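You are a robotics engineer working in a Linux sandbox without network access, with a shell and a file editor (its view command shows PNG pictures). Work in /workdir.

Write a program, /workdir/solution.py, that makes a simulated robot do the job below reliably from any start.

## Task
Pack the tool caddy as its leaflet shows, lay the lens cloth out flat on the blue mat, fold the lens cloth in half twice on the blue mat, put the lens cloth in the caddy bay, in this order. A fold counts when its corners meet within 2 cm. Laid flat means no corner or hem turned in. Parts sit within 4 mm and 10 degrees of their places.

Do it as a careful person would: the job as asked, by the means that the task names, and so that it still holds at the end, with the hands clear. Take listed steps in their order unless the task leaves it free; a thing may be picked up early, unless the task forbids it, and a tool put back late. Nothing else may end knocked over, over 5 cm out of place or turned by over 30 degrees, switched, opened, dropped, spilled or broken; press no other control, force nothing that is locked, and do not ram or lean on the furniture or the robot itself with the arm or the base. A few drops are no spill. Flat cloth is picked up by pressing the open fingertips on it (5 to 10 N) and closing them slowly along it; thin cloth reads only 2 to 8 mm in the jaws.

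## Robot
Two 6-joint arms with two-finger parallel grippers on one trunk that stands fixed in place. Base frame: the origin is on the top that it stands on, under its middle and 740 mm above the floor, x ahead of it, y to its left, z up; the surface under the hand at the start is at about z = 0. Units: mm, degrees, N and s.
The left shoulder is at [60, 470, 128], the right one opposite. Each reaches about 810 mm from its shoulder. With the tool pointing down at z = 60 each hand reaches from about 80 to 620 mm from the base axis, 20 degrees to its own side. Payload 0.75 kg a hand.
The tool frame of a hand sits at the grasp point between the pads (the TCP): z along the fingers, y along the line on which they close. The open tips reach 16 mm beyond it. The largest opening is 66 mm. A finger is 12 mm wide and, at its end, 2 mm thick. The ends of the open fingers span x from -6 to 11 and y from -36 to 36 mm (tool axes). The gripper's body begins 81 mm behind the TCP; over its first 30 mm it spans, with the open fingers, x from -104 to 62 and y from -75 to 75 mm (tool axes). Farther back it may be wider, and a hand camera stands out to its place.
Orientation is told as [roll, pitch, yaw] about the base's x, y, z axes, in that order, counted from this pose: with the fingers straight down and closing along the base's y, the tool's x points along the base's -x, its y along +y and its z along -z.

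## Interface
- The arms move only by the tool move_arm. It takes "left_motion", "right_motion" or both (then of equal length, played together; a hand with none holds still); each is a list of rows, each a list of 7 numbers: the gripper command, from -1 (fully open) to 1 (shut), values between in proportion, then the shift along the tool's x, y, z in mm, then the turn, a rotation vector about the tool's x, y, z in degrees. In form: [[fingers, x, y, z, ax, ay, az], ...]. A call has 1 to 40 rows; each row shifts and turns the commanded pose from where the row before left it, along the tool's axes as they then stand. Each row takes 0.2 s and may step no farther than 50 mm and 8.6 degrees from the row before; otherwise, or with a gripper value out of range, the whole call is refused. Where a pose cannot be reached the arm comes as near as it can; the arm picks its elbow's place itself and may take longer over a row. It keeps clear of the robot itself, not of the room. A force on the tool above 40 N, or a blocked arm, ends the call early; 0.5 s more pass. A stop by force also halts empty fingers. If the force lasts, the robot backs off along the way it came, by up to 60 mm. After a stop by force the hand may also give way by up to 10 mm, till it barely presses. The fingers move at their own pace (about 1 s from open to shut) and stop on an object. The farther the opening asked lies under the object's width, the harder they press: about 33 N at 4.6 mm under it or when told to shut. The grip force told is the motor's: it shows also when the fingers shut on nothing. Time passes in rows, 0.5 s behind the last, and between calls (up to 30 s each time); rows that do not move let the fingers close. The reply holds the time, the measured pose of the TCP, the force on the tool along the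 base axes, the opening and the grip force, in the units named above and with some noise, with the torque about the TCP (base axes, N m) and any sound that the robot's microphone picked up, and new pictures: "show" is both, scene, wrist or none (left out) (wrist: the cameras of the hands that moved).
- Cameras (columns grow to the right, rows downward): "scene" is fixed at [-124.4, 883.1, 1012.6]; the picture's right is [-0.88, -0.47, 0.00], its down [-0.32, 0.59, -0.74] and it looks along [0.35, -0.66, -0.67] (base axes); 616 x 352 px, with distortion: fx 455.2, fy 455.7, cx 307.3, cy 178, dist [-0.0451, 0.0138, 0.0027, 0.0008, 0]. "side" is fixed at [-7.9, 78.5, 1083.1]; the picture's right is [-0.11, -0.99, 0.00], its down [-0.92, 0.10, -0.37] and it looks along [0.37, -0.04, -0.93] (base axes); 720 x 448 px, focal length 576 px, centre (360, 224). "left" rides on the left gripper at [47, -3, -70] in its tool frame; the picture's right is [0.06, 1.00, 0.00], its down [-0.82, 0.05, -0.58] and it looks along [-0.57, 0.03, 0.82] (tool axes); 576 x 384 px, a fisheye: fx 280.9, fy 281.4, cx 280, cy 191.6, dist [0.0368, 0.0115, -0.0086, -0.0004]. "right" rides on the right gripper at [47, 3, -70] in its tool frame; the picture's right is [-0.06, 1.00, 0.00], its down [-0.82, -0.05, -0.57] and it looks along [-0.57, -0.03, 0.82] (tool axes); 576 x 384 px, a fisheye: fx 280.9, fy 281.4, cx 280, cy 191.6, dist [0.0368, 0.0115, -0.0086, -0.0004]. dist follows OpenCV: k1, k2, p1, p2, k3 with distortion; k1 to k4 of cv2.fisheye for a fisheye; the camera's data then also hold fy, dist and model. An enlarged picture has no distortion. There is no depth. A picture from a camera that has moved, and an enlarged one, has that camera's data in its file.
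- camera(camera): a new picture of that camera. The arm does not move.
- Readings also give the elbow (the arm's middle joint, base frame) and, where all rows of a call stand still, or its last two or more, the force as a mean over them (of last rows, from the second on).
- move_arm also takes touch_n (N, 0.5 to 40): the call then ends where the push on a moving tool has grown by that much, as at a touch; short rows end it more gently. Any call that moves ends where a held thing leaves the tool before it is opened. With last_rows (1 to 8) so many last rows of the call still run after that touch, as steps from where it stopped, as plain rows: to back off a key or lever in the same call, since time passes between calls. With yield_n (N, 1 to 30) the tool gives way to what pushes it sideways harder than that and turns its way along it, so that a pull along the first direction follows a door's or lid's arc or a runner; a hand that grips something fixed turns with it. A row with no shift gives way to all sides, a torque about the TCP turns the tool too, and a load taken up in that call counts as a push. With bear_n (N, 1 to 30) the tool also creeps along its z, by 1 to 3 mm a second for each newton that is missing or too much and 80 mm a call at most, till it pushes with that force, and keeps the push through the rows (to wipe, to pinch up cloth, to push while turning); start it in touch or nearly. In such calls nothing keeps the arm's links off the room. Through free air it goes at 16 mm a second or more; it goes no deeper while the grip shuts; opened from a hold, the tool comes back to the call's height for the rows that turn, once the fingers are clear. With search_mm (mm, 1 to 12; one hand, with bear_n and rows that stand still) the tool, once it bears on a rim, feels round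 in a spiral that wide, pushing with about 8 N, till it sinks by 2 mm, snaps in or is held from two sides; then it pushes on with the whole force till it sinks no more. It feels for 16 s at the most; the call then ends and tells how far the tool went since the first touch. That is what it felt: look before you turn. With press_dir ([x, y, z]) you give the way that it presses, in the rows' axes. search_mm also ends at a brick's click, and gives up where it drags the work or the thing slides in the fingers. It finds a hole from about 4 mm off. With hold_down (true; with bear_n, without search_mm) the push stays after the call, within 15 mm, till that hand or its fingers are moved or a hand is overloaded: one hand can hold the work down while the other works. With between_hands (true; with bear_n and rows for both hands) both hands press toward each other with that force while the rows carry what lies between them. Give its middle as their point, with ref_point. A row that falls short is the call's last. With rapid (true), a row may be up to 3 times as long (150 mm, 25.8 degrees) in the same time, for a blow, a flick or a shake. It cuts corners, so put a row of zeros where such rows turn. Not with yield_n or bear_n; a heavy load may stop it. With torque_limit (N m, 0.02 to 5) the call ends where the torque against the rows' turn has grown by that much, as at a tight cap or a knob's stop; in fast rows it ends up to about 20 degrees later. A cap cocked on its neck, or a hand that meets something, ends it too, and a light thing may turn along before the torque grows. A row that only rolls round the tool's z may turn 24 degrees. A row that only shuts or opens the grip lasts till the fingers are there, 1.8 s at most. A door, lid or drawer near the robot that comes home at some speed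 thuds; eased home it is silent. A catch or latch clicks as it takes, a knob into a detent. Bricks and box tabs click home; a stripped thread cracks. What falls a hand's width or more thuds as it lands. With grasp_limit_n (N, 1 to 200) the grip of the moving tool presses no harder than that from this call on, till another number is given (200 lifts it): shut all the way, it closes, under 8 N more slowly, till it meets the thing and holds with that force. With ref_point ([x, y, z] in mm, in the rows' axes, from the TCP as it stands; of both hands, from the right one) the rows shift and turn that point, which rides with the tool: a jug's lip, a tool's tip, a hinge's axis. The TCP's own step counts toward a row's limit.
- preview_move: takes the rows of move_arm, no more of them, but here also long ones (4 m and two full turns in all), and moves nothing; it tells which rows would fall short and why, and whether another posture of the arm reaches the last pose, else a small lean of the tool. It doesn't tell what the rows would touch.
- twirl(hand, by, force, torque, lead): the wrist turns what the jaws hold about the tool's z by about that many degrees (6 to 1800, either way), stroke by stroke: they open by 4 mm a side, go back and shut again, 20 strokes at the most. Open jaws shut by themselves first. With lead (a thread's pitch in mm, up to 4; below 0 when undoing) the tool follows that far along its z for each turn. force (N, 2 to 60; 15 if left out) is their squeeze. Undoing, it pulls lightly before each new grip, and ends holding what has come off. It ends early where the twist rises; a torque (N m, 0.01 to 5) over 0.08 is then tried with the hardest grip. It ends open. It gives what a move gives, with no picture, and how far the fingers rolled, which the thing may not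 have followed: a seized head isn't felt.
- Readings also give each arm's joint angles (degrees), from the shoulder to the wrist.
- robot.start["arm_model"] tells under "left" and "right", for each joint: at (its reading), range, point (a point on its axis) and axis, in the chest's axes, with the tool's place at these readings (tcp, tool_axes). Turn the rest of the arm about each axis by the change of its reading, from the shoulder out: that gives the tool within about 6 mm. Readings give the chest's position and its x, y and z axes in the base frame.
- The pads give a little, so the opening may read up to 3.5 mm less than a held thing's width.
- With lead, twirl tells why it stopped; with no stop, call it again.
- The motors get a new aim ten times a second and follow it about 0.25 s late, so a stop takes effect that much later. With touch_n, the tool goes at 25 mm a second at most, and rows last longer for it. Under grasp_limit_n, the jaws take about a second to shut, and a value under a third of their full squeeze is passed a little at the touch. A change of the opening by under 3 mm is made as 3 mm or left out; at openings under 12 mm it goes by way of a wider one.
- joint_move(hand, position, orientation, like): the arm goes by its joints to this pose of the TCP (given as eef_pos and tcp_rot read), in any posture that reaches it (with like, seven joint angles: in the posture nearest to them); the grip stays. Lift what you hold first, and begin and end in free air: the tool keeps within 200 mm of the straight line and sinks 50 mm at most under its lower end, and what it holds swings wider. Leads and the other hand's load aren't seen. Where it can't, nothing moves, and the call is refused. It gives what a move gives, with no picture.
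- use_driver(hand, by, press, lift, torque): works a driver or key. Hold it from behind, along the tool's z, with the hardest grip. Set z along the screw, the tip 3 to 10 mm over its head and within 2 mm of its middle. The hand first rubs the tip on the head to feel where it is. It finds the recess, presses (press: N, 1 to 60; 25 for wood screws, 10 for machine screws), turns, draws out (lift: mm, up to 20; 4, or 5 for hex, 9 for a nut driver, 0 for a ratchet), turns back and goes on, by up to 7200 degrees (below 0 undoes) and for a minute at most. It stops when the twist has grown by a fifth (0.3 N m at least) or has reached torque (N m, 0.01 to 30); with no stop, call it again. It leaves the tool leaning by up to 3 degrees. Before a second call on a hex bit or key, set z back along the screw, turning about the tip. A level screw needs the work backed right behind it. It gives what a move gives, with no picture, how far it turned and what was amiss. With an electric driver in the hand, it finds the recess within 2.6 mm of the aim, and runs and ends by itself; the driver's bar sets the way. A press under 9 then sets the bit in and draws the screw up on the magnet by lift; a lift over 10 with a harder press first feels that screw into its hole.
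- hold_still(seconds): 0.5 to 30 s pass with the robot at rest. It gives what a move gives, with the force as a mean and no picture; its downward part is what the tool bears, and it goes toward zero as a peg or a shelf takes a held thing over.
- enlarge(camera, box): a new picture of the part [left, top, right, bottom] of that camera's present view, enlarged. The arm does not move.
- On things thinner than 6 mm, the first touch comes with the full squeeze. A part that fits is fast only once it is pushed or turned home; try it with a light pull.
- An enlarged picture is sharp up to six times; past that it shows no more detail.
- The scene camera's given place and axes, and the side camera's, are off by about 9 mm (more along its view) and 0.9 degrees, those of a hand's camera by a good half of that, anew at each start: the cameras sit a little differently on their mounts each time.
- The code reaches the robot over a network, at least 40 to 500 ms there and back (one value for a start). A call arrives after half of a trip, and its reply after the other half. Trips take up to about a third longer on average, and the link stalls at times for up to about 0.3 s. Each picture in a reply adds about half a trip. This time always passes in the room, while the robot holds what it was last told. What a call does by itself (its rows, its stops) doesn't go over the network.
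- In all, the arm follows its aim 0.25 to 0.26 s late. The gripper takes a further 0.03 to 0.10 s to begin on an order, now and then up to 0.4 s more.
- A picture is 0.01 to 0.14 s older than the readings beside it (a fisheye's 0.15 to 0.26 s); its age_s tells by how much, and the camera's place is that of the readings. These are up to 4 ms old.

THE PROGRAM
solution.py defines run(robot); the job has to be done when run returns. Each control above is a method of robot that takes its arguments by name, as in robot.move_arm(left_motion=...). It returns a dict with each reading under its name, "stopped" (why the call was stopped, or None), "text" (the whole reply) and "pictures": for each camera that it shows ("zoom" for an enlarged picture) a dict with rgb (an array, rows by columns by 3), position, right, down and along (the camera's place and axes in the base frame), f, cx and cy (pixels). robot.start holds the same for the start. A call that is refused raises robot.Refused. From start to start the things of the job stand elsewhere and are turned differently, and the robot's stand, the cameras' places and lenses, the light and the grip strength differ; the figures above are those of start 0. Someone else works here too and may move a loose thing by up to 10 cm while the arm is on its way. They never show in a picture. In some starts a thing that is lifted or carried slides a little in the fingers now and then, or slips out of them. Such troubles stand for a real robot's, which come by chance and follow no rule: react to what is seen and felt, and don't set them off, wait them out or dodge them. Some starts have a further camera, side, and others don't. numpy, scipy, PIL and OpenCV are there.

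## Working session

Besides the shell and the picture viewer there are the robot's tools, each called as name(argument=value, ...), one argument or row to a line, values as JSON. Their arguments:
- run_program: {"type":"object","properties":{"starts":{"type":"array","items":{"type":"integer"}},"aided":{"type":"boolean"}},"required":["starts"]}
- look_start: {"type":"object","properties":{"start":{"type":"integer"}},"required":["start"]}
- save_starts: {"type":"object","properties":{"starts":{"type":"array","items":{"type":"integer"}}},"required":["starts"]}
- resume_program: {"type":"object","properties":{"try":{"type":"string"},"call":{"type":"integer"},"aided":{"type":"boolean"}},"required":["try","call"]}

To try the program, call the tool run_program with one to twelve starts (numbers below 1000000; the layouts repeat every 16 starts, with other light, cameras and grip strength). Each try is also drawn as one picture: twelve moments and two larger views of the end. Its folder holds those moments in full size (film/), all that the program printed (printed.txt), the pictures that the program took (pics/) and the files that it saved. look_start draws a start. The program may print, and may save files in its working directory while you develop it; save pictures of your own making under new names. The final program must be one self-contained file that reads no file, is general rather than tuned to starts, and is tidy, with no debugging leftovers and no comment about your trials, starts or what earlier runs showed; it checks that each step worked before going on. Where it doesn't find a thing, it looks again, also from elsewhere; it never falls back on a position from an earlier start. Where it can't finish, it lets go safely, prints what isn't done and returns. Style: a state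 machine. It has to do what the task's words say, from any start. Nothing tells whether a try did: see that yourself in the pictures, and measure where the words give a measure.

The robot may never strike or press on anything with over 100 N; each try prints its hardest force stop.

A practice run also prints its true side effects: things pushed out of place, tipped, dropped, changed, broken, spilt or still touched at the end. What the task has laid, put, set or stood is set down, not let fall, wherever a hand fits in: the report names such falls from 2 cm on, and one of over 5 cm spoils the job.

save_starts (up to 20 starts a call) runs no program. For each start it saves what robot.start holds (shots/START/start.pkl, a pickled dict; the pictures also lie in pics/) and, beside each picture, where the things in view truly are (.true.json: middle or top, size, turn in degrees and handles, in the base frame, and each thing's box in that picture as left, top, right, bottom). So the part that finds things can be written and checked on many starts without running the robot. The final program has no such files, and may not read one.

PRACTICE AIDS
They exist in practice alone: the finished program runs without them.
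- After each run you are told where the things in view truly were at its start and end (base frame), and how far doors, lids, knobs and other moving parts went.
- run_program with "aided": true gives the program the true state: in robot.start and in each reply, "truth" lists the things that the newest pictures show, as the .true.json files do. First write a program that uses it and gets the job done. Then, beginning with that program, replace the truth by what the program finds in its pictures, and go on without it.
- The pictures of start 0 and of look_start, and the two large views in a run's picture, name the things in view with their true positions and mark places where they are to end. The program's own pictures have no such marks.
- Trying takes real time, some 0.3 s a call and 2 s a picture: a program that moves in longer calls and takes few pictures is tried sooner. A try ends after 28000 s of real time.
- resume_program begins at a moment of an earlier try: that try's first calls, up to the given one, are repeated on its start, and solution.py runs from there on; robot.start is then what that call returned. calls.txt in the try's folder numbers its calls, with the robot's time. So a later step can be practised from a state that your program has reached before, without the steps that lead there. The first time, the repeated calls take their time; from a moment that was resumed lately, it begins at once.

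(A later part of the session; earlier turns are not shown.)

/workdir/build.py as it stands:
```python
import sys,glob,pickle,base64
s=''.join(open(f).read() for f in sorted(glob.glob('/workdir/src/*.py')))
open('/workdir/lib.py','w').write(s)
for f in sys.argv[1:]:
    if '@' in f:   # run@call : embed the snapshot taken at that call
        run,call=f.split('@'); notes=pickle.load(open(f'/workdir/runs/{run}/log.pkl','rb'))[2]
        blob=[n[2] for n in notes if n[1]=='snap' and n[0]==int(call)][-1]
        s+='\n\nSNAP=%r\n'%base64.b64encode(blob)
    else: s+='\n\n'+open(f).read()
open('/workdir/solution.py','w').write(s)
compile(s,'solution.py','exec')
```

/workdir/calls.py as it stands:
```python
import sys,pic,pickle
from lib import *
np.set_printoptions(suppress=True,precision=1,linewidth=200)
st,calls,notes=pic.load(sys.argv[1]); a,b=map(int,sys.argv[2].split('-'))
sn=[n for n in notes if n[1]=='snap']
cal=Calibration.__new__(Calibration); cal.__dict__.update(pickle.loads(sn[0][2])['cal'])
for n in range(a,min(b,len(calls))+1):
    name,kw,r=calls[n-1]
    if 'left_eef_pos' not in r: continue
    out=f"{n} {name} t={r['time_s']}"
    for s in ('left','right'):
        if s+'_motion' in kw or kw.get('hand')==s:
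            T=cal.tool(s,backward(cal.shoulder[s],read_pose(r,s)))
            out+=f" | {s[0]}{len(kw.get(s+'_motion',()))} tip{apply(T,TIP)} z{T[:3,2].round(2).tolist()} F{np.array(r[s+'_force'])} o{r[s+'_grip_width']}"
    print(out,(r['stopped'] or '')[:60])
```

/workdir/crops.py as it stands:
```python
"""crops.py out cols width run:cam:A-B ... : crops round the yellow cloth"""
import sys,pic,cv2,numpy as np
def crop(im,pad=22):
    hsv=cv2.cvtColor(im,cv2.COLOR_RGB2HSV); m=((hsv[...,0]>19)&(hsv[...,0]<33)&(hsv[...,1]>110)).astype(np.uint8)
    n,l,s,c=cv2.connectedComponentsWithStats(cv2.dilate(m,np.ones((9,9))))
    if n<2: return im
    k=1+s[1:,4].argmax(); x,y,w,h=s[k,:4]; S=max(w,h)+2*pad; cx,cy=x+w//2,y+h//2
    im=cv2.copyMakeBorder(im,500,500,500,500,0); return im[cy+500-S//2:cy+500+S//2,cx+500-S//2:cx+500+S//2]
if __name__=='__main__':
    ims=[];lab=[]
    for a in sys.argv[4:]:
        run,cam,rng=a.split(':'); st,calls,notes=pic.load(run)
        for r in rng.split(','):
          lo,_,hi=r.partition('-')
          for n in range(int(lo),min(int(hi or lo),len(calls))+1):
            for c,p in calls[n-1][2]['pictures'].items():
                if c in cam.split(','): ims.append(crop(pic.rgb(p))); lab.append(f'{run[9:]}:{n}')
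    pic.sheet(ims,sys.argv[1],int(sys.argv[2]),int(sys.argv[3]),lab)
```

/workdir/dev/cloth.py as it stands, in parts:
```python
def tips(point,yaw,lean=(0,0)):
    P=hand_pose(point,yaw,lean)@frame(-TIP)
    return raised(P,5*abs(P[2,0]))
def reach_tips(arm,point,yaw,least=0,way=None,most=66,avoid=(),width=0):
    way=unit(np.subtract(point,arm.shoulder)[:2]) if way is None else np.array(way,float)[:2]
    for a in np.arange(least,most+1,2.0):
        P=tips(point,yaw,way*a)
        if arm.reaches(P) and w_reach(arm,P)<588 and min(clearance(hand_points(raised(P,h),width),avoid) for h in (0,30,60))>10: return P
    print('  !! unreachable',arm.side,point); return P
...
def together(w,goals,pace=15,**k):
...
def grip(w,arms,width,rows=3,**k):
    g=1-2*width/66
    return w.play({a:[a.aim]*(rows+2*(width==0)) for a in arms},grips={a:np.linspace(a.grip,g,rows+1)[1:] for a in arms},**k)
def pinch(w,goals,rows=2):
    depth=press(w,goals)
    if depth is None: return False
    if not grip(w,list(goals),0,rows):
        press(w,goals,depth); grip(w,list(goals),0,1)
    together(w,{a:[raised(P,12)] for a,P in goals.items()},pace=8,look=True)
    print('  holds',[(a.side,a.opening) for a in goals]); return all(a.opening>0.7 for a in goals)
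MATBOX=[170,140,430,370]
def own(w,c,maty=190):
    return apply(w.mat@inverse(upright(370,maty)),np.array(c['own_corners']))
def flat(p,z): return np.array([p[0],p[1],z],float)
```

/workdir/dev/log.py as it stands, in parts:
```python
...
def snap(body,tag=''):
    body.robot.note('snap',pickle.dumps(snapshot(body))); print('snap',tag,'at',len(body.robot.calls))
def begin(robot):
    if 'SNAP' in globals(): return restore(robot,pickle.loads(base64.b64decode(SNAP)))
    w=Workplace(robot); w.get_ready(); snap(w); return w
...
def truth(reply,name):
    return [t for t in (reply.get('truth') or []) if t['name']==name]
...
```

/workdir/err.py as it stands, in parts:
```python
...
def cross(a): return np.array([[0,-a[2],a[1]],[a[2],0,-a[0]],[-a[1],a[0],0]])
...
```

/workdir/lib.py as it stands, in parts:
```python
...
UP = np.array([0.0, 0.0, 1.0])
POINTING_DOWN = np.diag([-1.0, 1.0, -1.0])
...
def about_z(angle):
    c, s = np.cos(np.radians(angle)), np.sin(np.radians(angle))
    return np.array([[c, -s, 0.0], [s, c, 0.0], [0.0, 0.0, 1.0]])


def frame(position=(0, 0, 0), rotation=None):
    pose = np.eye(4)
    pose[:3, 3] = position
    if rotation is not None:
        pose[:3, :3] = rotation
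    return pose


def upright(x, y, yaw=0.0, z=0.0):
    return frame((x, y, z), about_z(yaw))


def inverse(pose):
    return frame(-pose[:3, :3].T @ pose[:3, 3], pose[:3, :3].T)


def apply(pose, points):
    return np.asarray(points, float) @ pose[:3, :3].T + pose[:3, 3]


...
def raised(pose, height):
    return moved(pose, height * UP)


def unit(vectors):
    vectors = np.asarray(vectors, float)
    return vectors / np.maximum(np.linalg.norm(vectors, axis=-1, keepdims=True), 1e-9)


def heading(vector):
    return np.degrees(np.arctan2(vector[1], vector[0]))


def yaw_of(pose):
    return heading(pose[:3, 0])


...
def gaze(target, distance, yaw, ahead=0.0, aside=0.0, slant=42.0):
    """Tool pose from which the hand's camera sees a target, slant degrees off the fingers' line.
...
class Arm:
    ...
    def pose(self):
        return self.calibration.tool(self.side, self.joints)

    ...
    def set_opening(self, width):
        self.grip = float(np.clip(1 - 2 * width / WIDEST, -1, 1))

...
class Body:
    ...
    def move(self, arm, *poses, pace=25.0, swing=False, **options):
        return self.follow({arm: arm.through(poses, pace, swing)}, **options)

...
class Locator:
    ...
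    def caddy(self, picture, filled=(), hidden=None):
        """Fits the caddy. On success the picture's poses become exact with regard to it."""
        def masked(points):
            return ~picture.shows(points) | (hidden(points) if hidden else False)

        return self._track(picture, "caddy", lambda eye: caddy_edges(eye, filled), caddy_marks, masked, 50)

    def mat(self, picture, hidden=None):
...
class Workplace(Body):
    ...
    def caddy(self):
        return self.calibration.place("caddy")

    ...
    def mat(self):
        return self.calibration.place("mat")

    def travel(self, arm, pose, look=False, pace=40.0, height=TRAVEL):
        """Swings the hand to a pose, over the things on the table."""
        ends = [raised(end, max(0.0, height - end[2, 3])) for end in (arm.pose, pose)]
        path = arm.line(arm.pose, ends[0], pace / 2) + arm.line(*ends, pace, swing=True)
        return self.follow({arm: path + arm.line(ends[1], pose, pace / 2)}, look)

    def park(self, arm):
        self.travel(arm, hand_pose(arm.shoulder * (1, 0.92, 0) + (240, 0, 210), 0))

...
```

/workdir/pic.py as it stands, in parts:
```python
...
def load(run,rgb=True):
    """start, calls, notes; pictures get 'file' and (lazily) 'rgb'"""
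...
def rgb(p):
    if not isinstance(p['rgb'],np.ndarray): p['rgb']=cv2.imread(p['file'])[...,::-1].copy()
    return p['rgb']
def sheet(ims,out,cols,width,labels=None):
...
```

View /workdir/tmp/a.png

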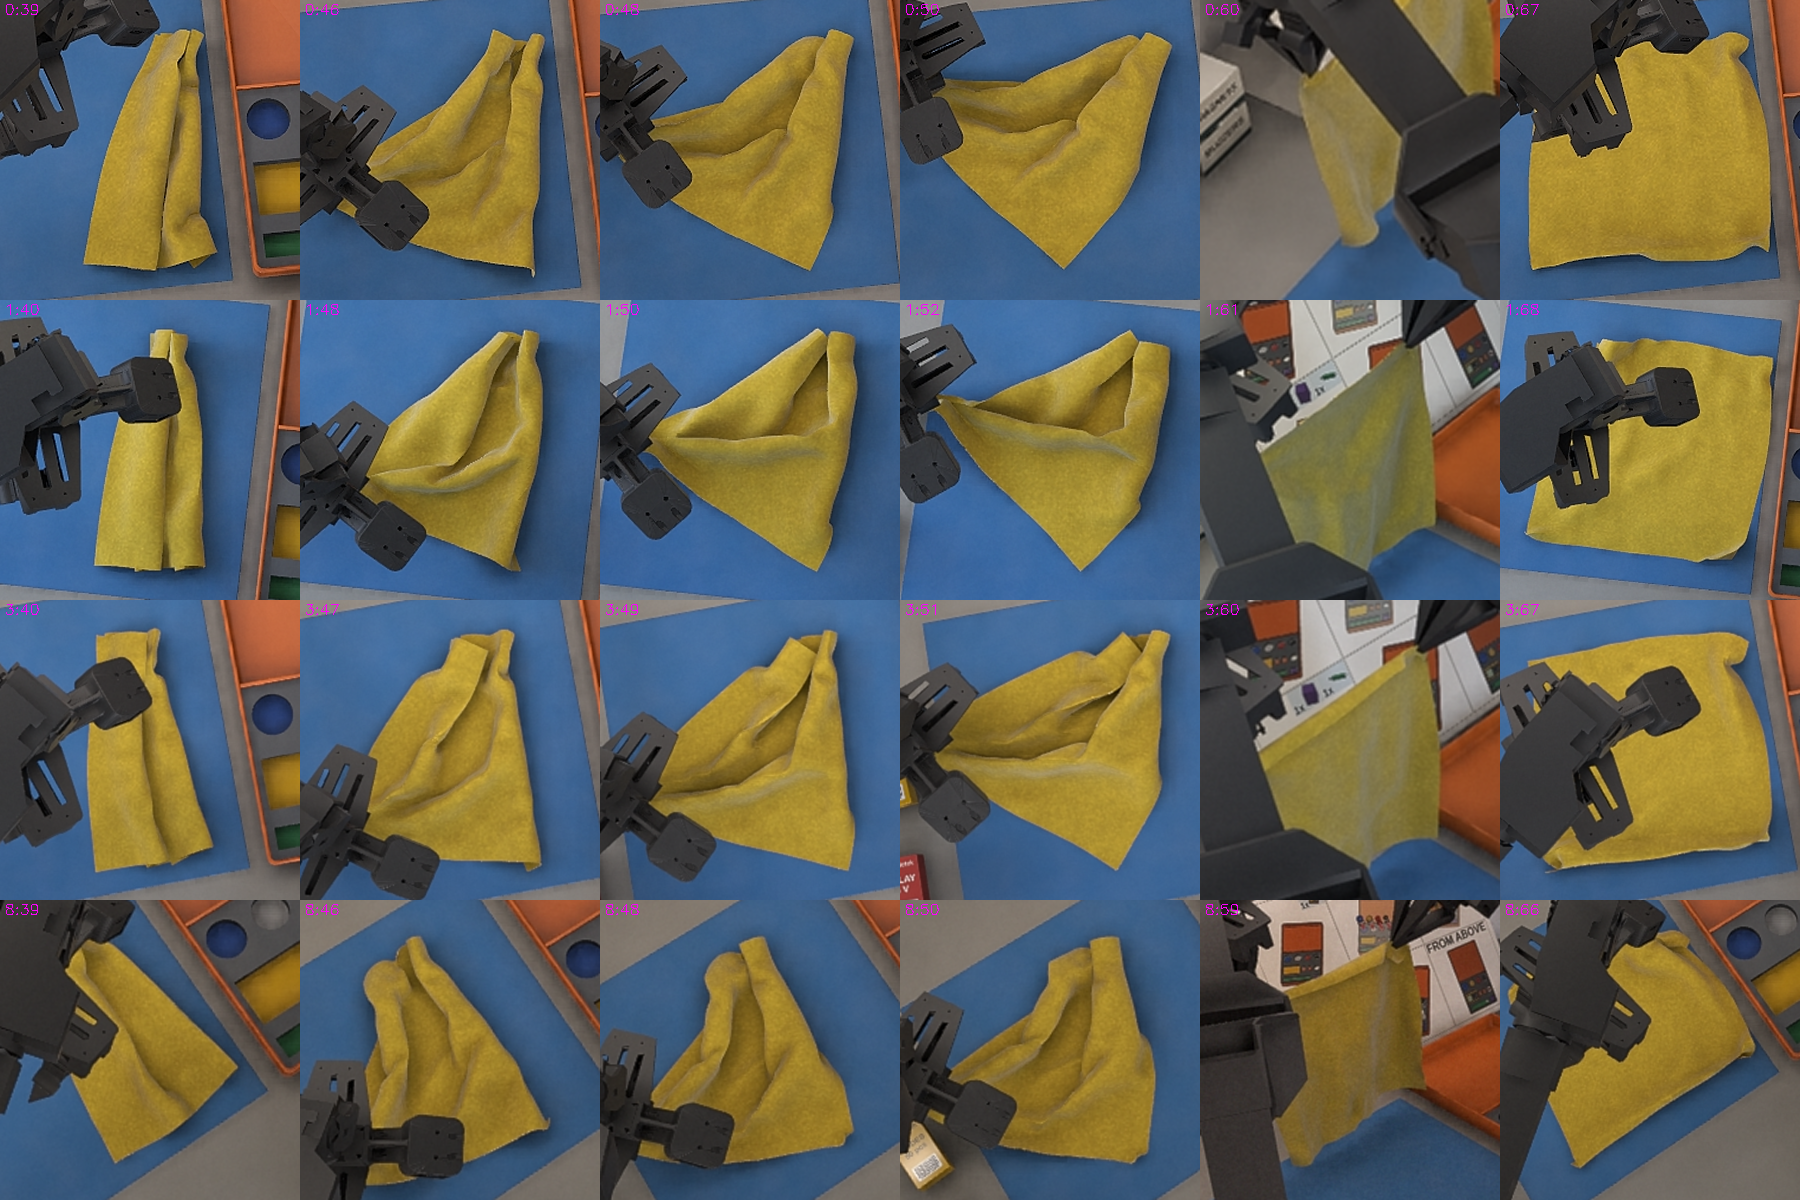

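```bash
cd /workdir; python3 - <<'E'
import pic,numpy as np
ims=[];lab=[]
for run,sel in (('014_start0',(41,44,62,68,75)),('014_start1',(63,69,77)),('014_start3',(62,69,71,78)),('014_start8',(61,67,75))):
    st,calls,notes=pic.load(run)
    sn=[n[0] for n in notes if n[1]=='snap'][-1]
    for n in range(sn-6,len(calls)+1):
        for c,p in calls[n-1][2]['pictures'].items():
            if c in('left','right') and n!=sn-1: ims.append(pic.rgb(p)[20:300,130:430]); lab.append(f'{run[9:]}:{n}{c[0]}')
pic.sheet(ims,'tmp/a.png',6,1800,lab)
E
python3 calls.py 014_start0 68-76; python3 calls.py 014_start1 69-77
```

```text
68 move_arm t=225.8 | l12 tip[279.3 265.2  38.5] z[0.0, -0.0, -1.0] F[ 1.9 -1.8  1.1] o25.8 
69 move_arm t=228.2 | l7 tip[276.7 266.5   7.4] z[0.0, 0.0, -1.0] F[ 1.5 -0.3 -0.5] o25.8 
70 move_arm t=229.8 | l4 tip[278.  265.    3.3] z[0.0, -0.0, -1.0] F[-1.3  0.  15.9] o22.8 
71 move_arm t=236.6 | l4 tip[278.3 265.    3.4] z[0.0, -0.0, -1.0] F[ 0.6 -0.2 10.8] o7.6 
72 move_arm t=238.5 | l5 tip[278.7 266.7  14.8] z[0.0, 0.01, -1.0] F[ 0.9 -1.3  1. ] o0.0 stopped in row 5 (left hand): the held thing left the tool; 
69 move_arm t=223.2 | l12 tip[272.6 177.2  36.9] z[-0.0, -0.0, -1.0] F[ 0.2  0.7 -2.1] o23.1 
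70 move_arm t=225.3 | l6 tip[271.1 177.8   8.5] z[0.0, 0.01, -1.0] F[ 0.3  1.9 -1.3] o23.1 
71 move_arm t=226.9 | l4 tip[271.2 176.3   4. ] z[0.0, -0.01, -1.0] F[ 0.9 -1.  12.8] o23.4 
72 move_arm t=233.6 | l4 tip[269.8 175.4   3.8] z[-0.0, -0.01, -1.0] F[ 0.2 -2.3 12.7] o3.9 
73 move_arm t=235.4 | l5 tip[271.5 176.7  15.5] z[0.0, 0.0, -1.0] F[ 0.4 -0.5  0.6] o0.0 stopped in row 4 (left hand): the held thing left the tool; 
```

View /workdir/tmp/a.png

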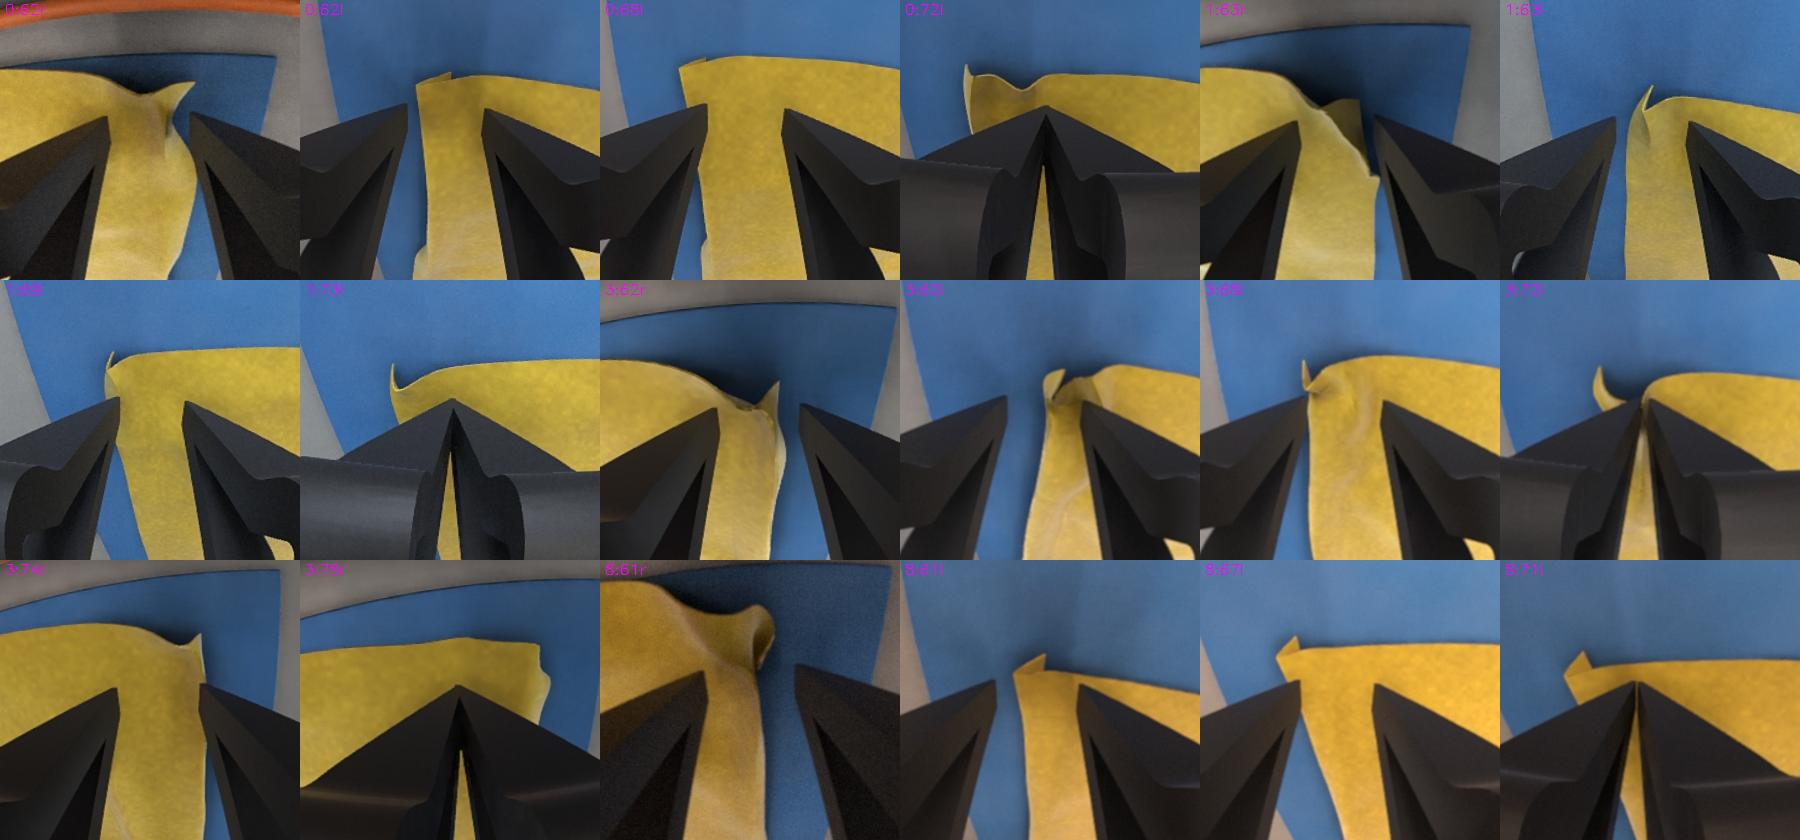

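```bash
cd /workdir
cat > dev/cl8.py <<'E'
def trial(robot):
    w=begin(robot); R,L=w.right,w.left; m=w.mat[:3,3]
    T=truth(robot.start,'lens cloth')[0]; C=np.array(T['own_corners'])
    maty=round((m[1]-40)/50)*50+40
    var={-391:0,-535:1,-484:2,-491:3,-413:4,-441:5}[int(C[0][1])]; FLAP=5; ROWS=2+3*(var%2); print('variant',var,maty)
    def see(say=True):
        r=w.robot.enlarge(camera='side',box=[150,120,510,380]); c=truth(r,'lens cloth')[0]; C=own(w,c,maty)
        if say: print(' [%d]'%len(w.robot.calls),'sides',[int(np.linalg.norm((C[k]-C[k-1])[:2])) for k in range(4)],'z',[int(p[2]) for p in c['own_corners']],c['lies_open'],int(c['top_z']))
        return C,c['lies_open']
    def overview():
        together(w,{R:[tips((260,m[1]-330,200),20)],L:[gaze(m-(20,20,0),370,-60,-25,slant=40)]},pace=45,look=True); w.park(L); return see()
    C=apply(w.caddy@inverse(upright(392,maty-280)),C)
    end=(C[2]+C[3])/2; along=unit((C[0]+C[1])/2-end); spot=end+16*along; spot[2]=1; yaw=heading(-along)
    P=tips(spot,yaw); w.travel(R,raised(P,50),look=True); pinch(w,{R:P},3)
    w.move(R,raised(P,30),tips(spot+(-90,0,150),yaw),reach_tips(R,(330,-350,350),yaw,20),pace=30)
    hd=-15 if maty>150 else -5; d=about_z(hd)[:,0]; wide=np.array([245,m[1]-(55 if maty>150 else 35),0])
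    def at(s,z): return reach_tips(R,wide+s*d+z*UP,hd)
    w.move(R,at(-60,340),swing=True,pace=35)
    w.move(R,*[at(s,z) for s,z in [(-60,245),(-10,210),(60,155),(140,80),(200,30),(222,12)]],pace=25); grip(w,[R],50,1)
    w.move(R,R.pose@frame((0,0,-80)),pace=25)
    C,op=overview(); snap(w)
    def corner_pose(arm,corner,nxt,W,least=12,avoid=()):
        sd=unit((nxt-corner)*(1,1,0)); hd=np.cross(UP,sd)*(1 if arm is R else -1)
        return reach_tips(arm,flat(corner+sd*(W/2+FLAP)+hd*11,2.8),heading(hd),least,hd,40,avoid,W)
    def grab(corners,W,avoid=()):
        for attempt in range(3):
            goals={a:corner_pose(a,C[c],C[n],W,12,avoid) for a,(c,n) in corners.items()}
            for a in goals: a.set_opening(W)
            together(w,{a:[raised(a.pose,max(0,60-a.pose[2,3])),raised(P,60),raised(P,30)] for a,P in goals.items()},pace=35,look=True)
            pinch(w,goals,ROWS); corners={a:v for a,v in corners.items() if a.opening<0.8}
            if not corners: return True
            C[:]=see(False)[0]; W+=8
    def hem(C):
        i=int(np.argmin([C[k][0]+C[(k+1)%4][0] for k in range(4)])); a,b=i,(i+1)%4; na,nb=(i-1)%4,(i+2)%4
        return (a,na,b,nb) if C[a][1]>C[b][1] else (b,nb,a,na)
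    def pair(pr,pl,least=12): return reach_tips(R,pr,90,least,(0,1),40),reach_tips(L,pl,-90,least,(0,-1))
    def both(prs,pls,**k):
        ps=[pair(a,b) for a,b in zip(prs,pls)]; return together(w,{R:[p[0] for p in ps],L:[p[1] for p in ps]},**k)
    def let_go(arms,way,mode,base):
        def at(a,s,z): return reach_tips(a,flat(a.tip+way*s,z),yaw_of(a.pose@frame(rotation=POINTING_DOWN)),np.degrees(np.arccos(-a.pose[2,2])),unit(a.pose[:2,2]),40)
        grip(w,arms,66 if mode==0 else 50,1,look=True)
        if mode: together(w,{a:[at(a,0,base+(1.5,4)[mode-1]),at(a,50,base+(1.5,4)[mode-1])] for a in arms},pace=10,look=True)
        together(w,{a:[raised(a.pose,20),a.pose@frame((0,0,-80))] for a in arms},pace=25)
    for it in range(4):
        W,mode=[(24,0),(32,1),(24,2),(32,0),(24,1),(32,2)][(var+it)%6]; print('LAY',W,mode)
        l,ln,r,rn=hem(C)
        if it==0 or op<0.7:
            if not grab({L:(l,ln)},W): return
            pivot=C[ln]; t0=L.tip; y0=yaw_of(L.pose@frame(rotation=POINTING_DOWN))
            w.move(L,*[tips(flat(pivot+about_z(-a)@(t0-pivot),8),y0-a*0.8,about_z(y0-a*0.8)[:2,0]*(12+a/4)) for a in np.linspace(0,58*(it==0),6)],pace=14,look=True); C,_=see(False)
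            if not grab({R:(r,rn)},W,L.solids): return
        elif not grab({L:(l,ln),R:(r,rn)},W): return
        yr=m[1]-140+11+(10 if maty<150 else 0); yl=yr+221; far=m[0]-140+240-W-FLAP
        together(w,{L:[raised(L.pose,40)],R:[raised(R.pose,40)]},pace=20)
        pts=[(240,150),(190,255),(145,250)]
        both([(x,yr,z) for x,z in pts],[(x,yl-5*(z<200),z) for x,z in pts],pace=28); print('  hang',(L.tip-R.tip).round(),L.force[1],R.force[1],L.opening,R.opening)
        if min(L.opening,R.opening)<0.5: print('LOST')
        pts=[(195,205),(285,140),(365,70),(far-25,28),(far,18 if mode==0 else 10)]
        both([(x,yr,z) for x,z in pts],[(x,yl,z) for x,z in pts],pace=22); let_go([R,L],np.array([1.,0,0]),mode,3)
        C,op=overview(); snap(w)
        if it>=2 and op>0.93: break
    W,mode=[(24,0),(32,1),(24,2),(32,0),(24,1),(32,2)][var]; print('FOLD',W,mode)
    l,ln,r,rn=hem(C)
    if not grab({L:(l,ln),R:(r,rn)},W): return
    def arc(start,goal,end):
        span_=np.linalg.norm((goal-start)[:2])
        return [flat(start+(goal-start)*s,h*span_+z) for s,h,z in [(.12,.16,10),(.35,.36,8),(.5,.42,8),(.65,.34,8),(.88,.12,end),(1,0,end)]]
    goal={a:C[n]+unit(C[c]-C[n])*(W+FLAP-2)+unit(C[o]-C[n])*11 for a,c,n,o in ((L,l,ln,rn),(R,r,rn,ln))}
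    end=18 if mode==0 else 11
    both(arc(R.tip,goal[R],end),arc(L.tip,goal[L],end),pace=18); let_go([R,L],np.array([1.,0,0]),mode,4.5)
    C,op=overview(); snap(w); print('FOLD1',(C[l]-C[ln]).round(),(C[r]-C[rn]).round())
    sd=unit((C[rn]-C[ln])*(1,1,0)); back=np.cross(sd,UP); W2=W+8
    P=tips(flat(C[ln]+back*50+sd*(W2/2+FLAP+3),4),heading(-back)); L.set_opening(W2)
    w.travel(L,raised(P,35),look=True,height=90); pinch(w,{L:P},ROWS)
    w.move(L,*[reach_tips(L,p,heading(-back)) for p in arc(L.tip,C[rn]+back*50-sd*(W2+FLAP),end+5)],pace=18); see(False)
    let_go([L],sd,mode,8)
    C,op=overview(); snap(w); print('FOLD2',[(C[k]-C[rn]).round() for k in (r,l,ln)])
    free=C[rn]; spot=flat(free+back*(116-28)-sd*(116-28),5); bearing=heading(spot-R.shoulder)
    P=reach_tips(R,spot,bearing); R.set_opening(40); w.travel(R,raised(P,35),look=True); pinch(w,{R:P},ROWS); 
    bay=apply(w.caddy,(90,0,0)); tail=bay+(55,-55,0); way=unit((-1,1,0)); length=np.linalg.norm((spot-free)[:2])
    w.move(R,*[reach_tips(R,flat(spot-way*s,z),bearing,20) for s,z in ((20,60),(80,130),(120,185))],pace=20); w.robot.enlarge(camera='scene',box=[200,60,480,300])
    w.move(R,*[reach_tips(R,flat(tail+way*s,z),bearing) for s,z in ((-5,185),(-5,length+20),(45,90),(length-25,40),(length,18))],pace=20)
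    grip(w,[R],40,1,look=True); w.move(R,raised(R.pose,90),look=True); w.park(R)
    C,op=see(); print('BAY',(C-bay).round().tolist())
E
sed -i "s/print('  holds',\[(a.side,a.opening) for a in goals\])/print('  holds',*[(a.side[0],a.opening) for a in goals])/" dev/cloth.py
sed -i "s/print('snap',tag,'at',len(body.robot.calls))/pass/" dev/log.py
python3 build.py dev/log.py dev/cloth.py dev/cl8.py
```

```text
(no output)
```

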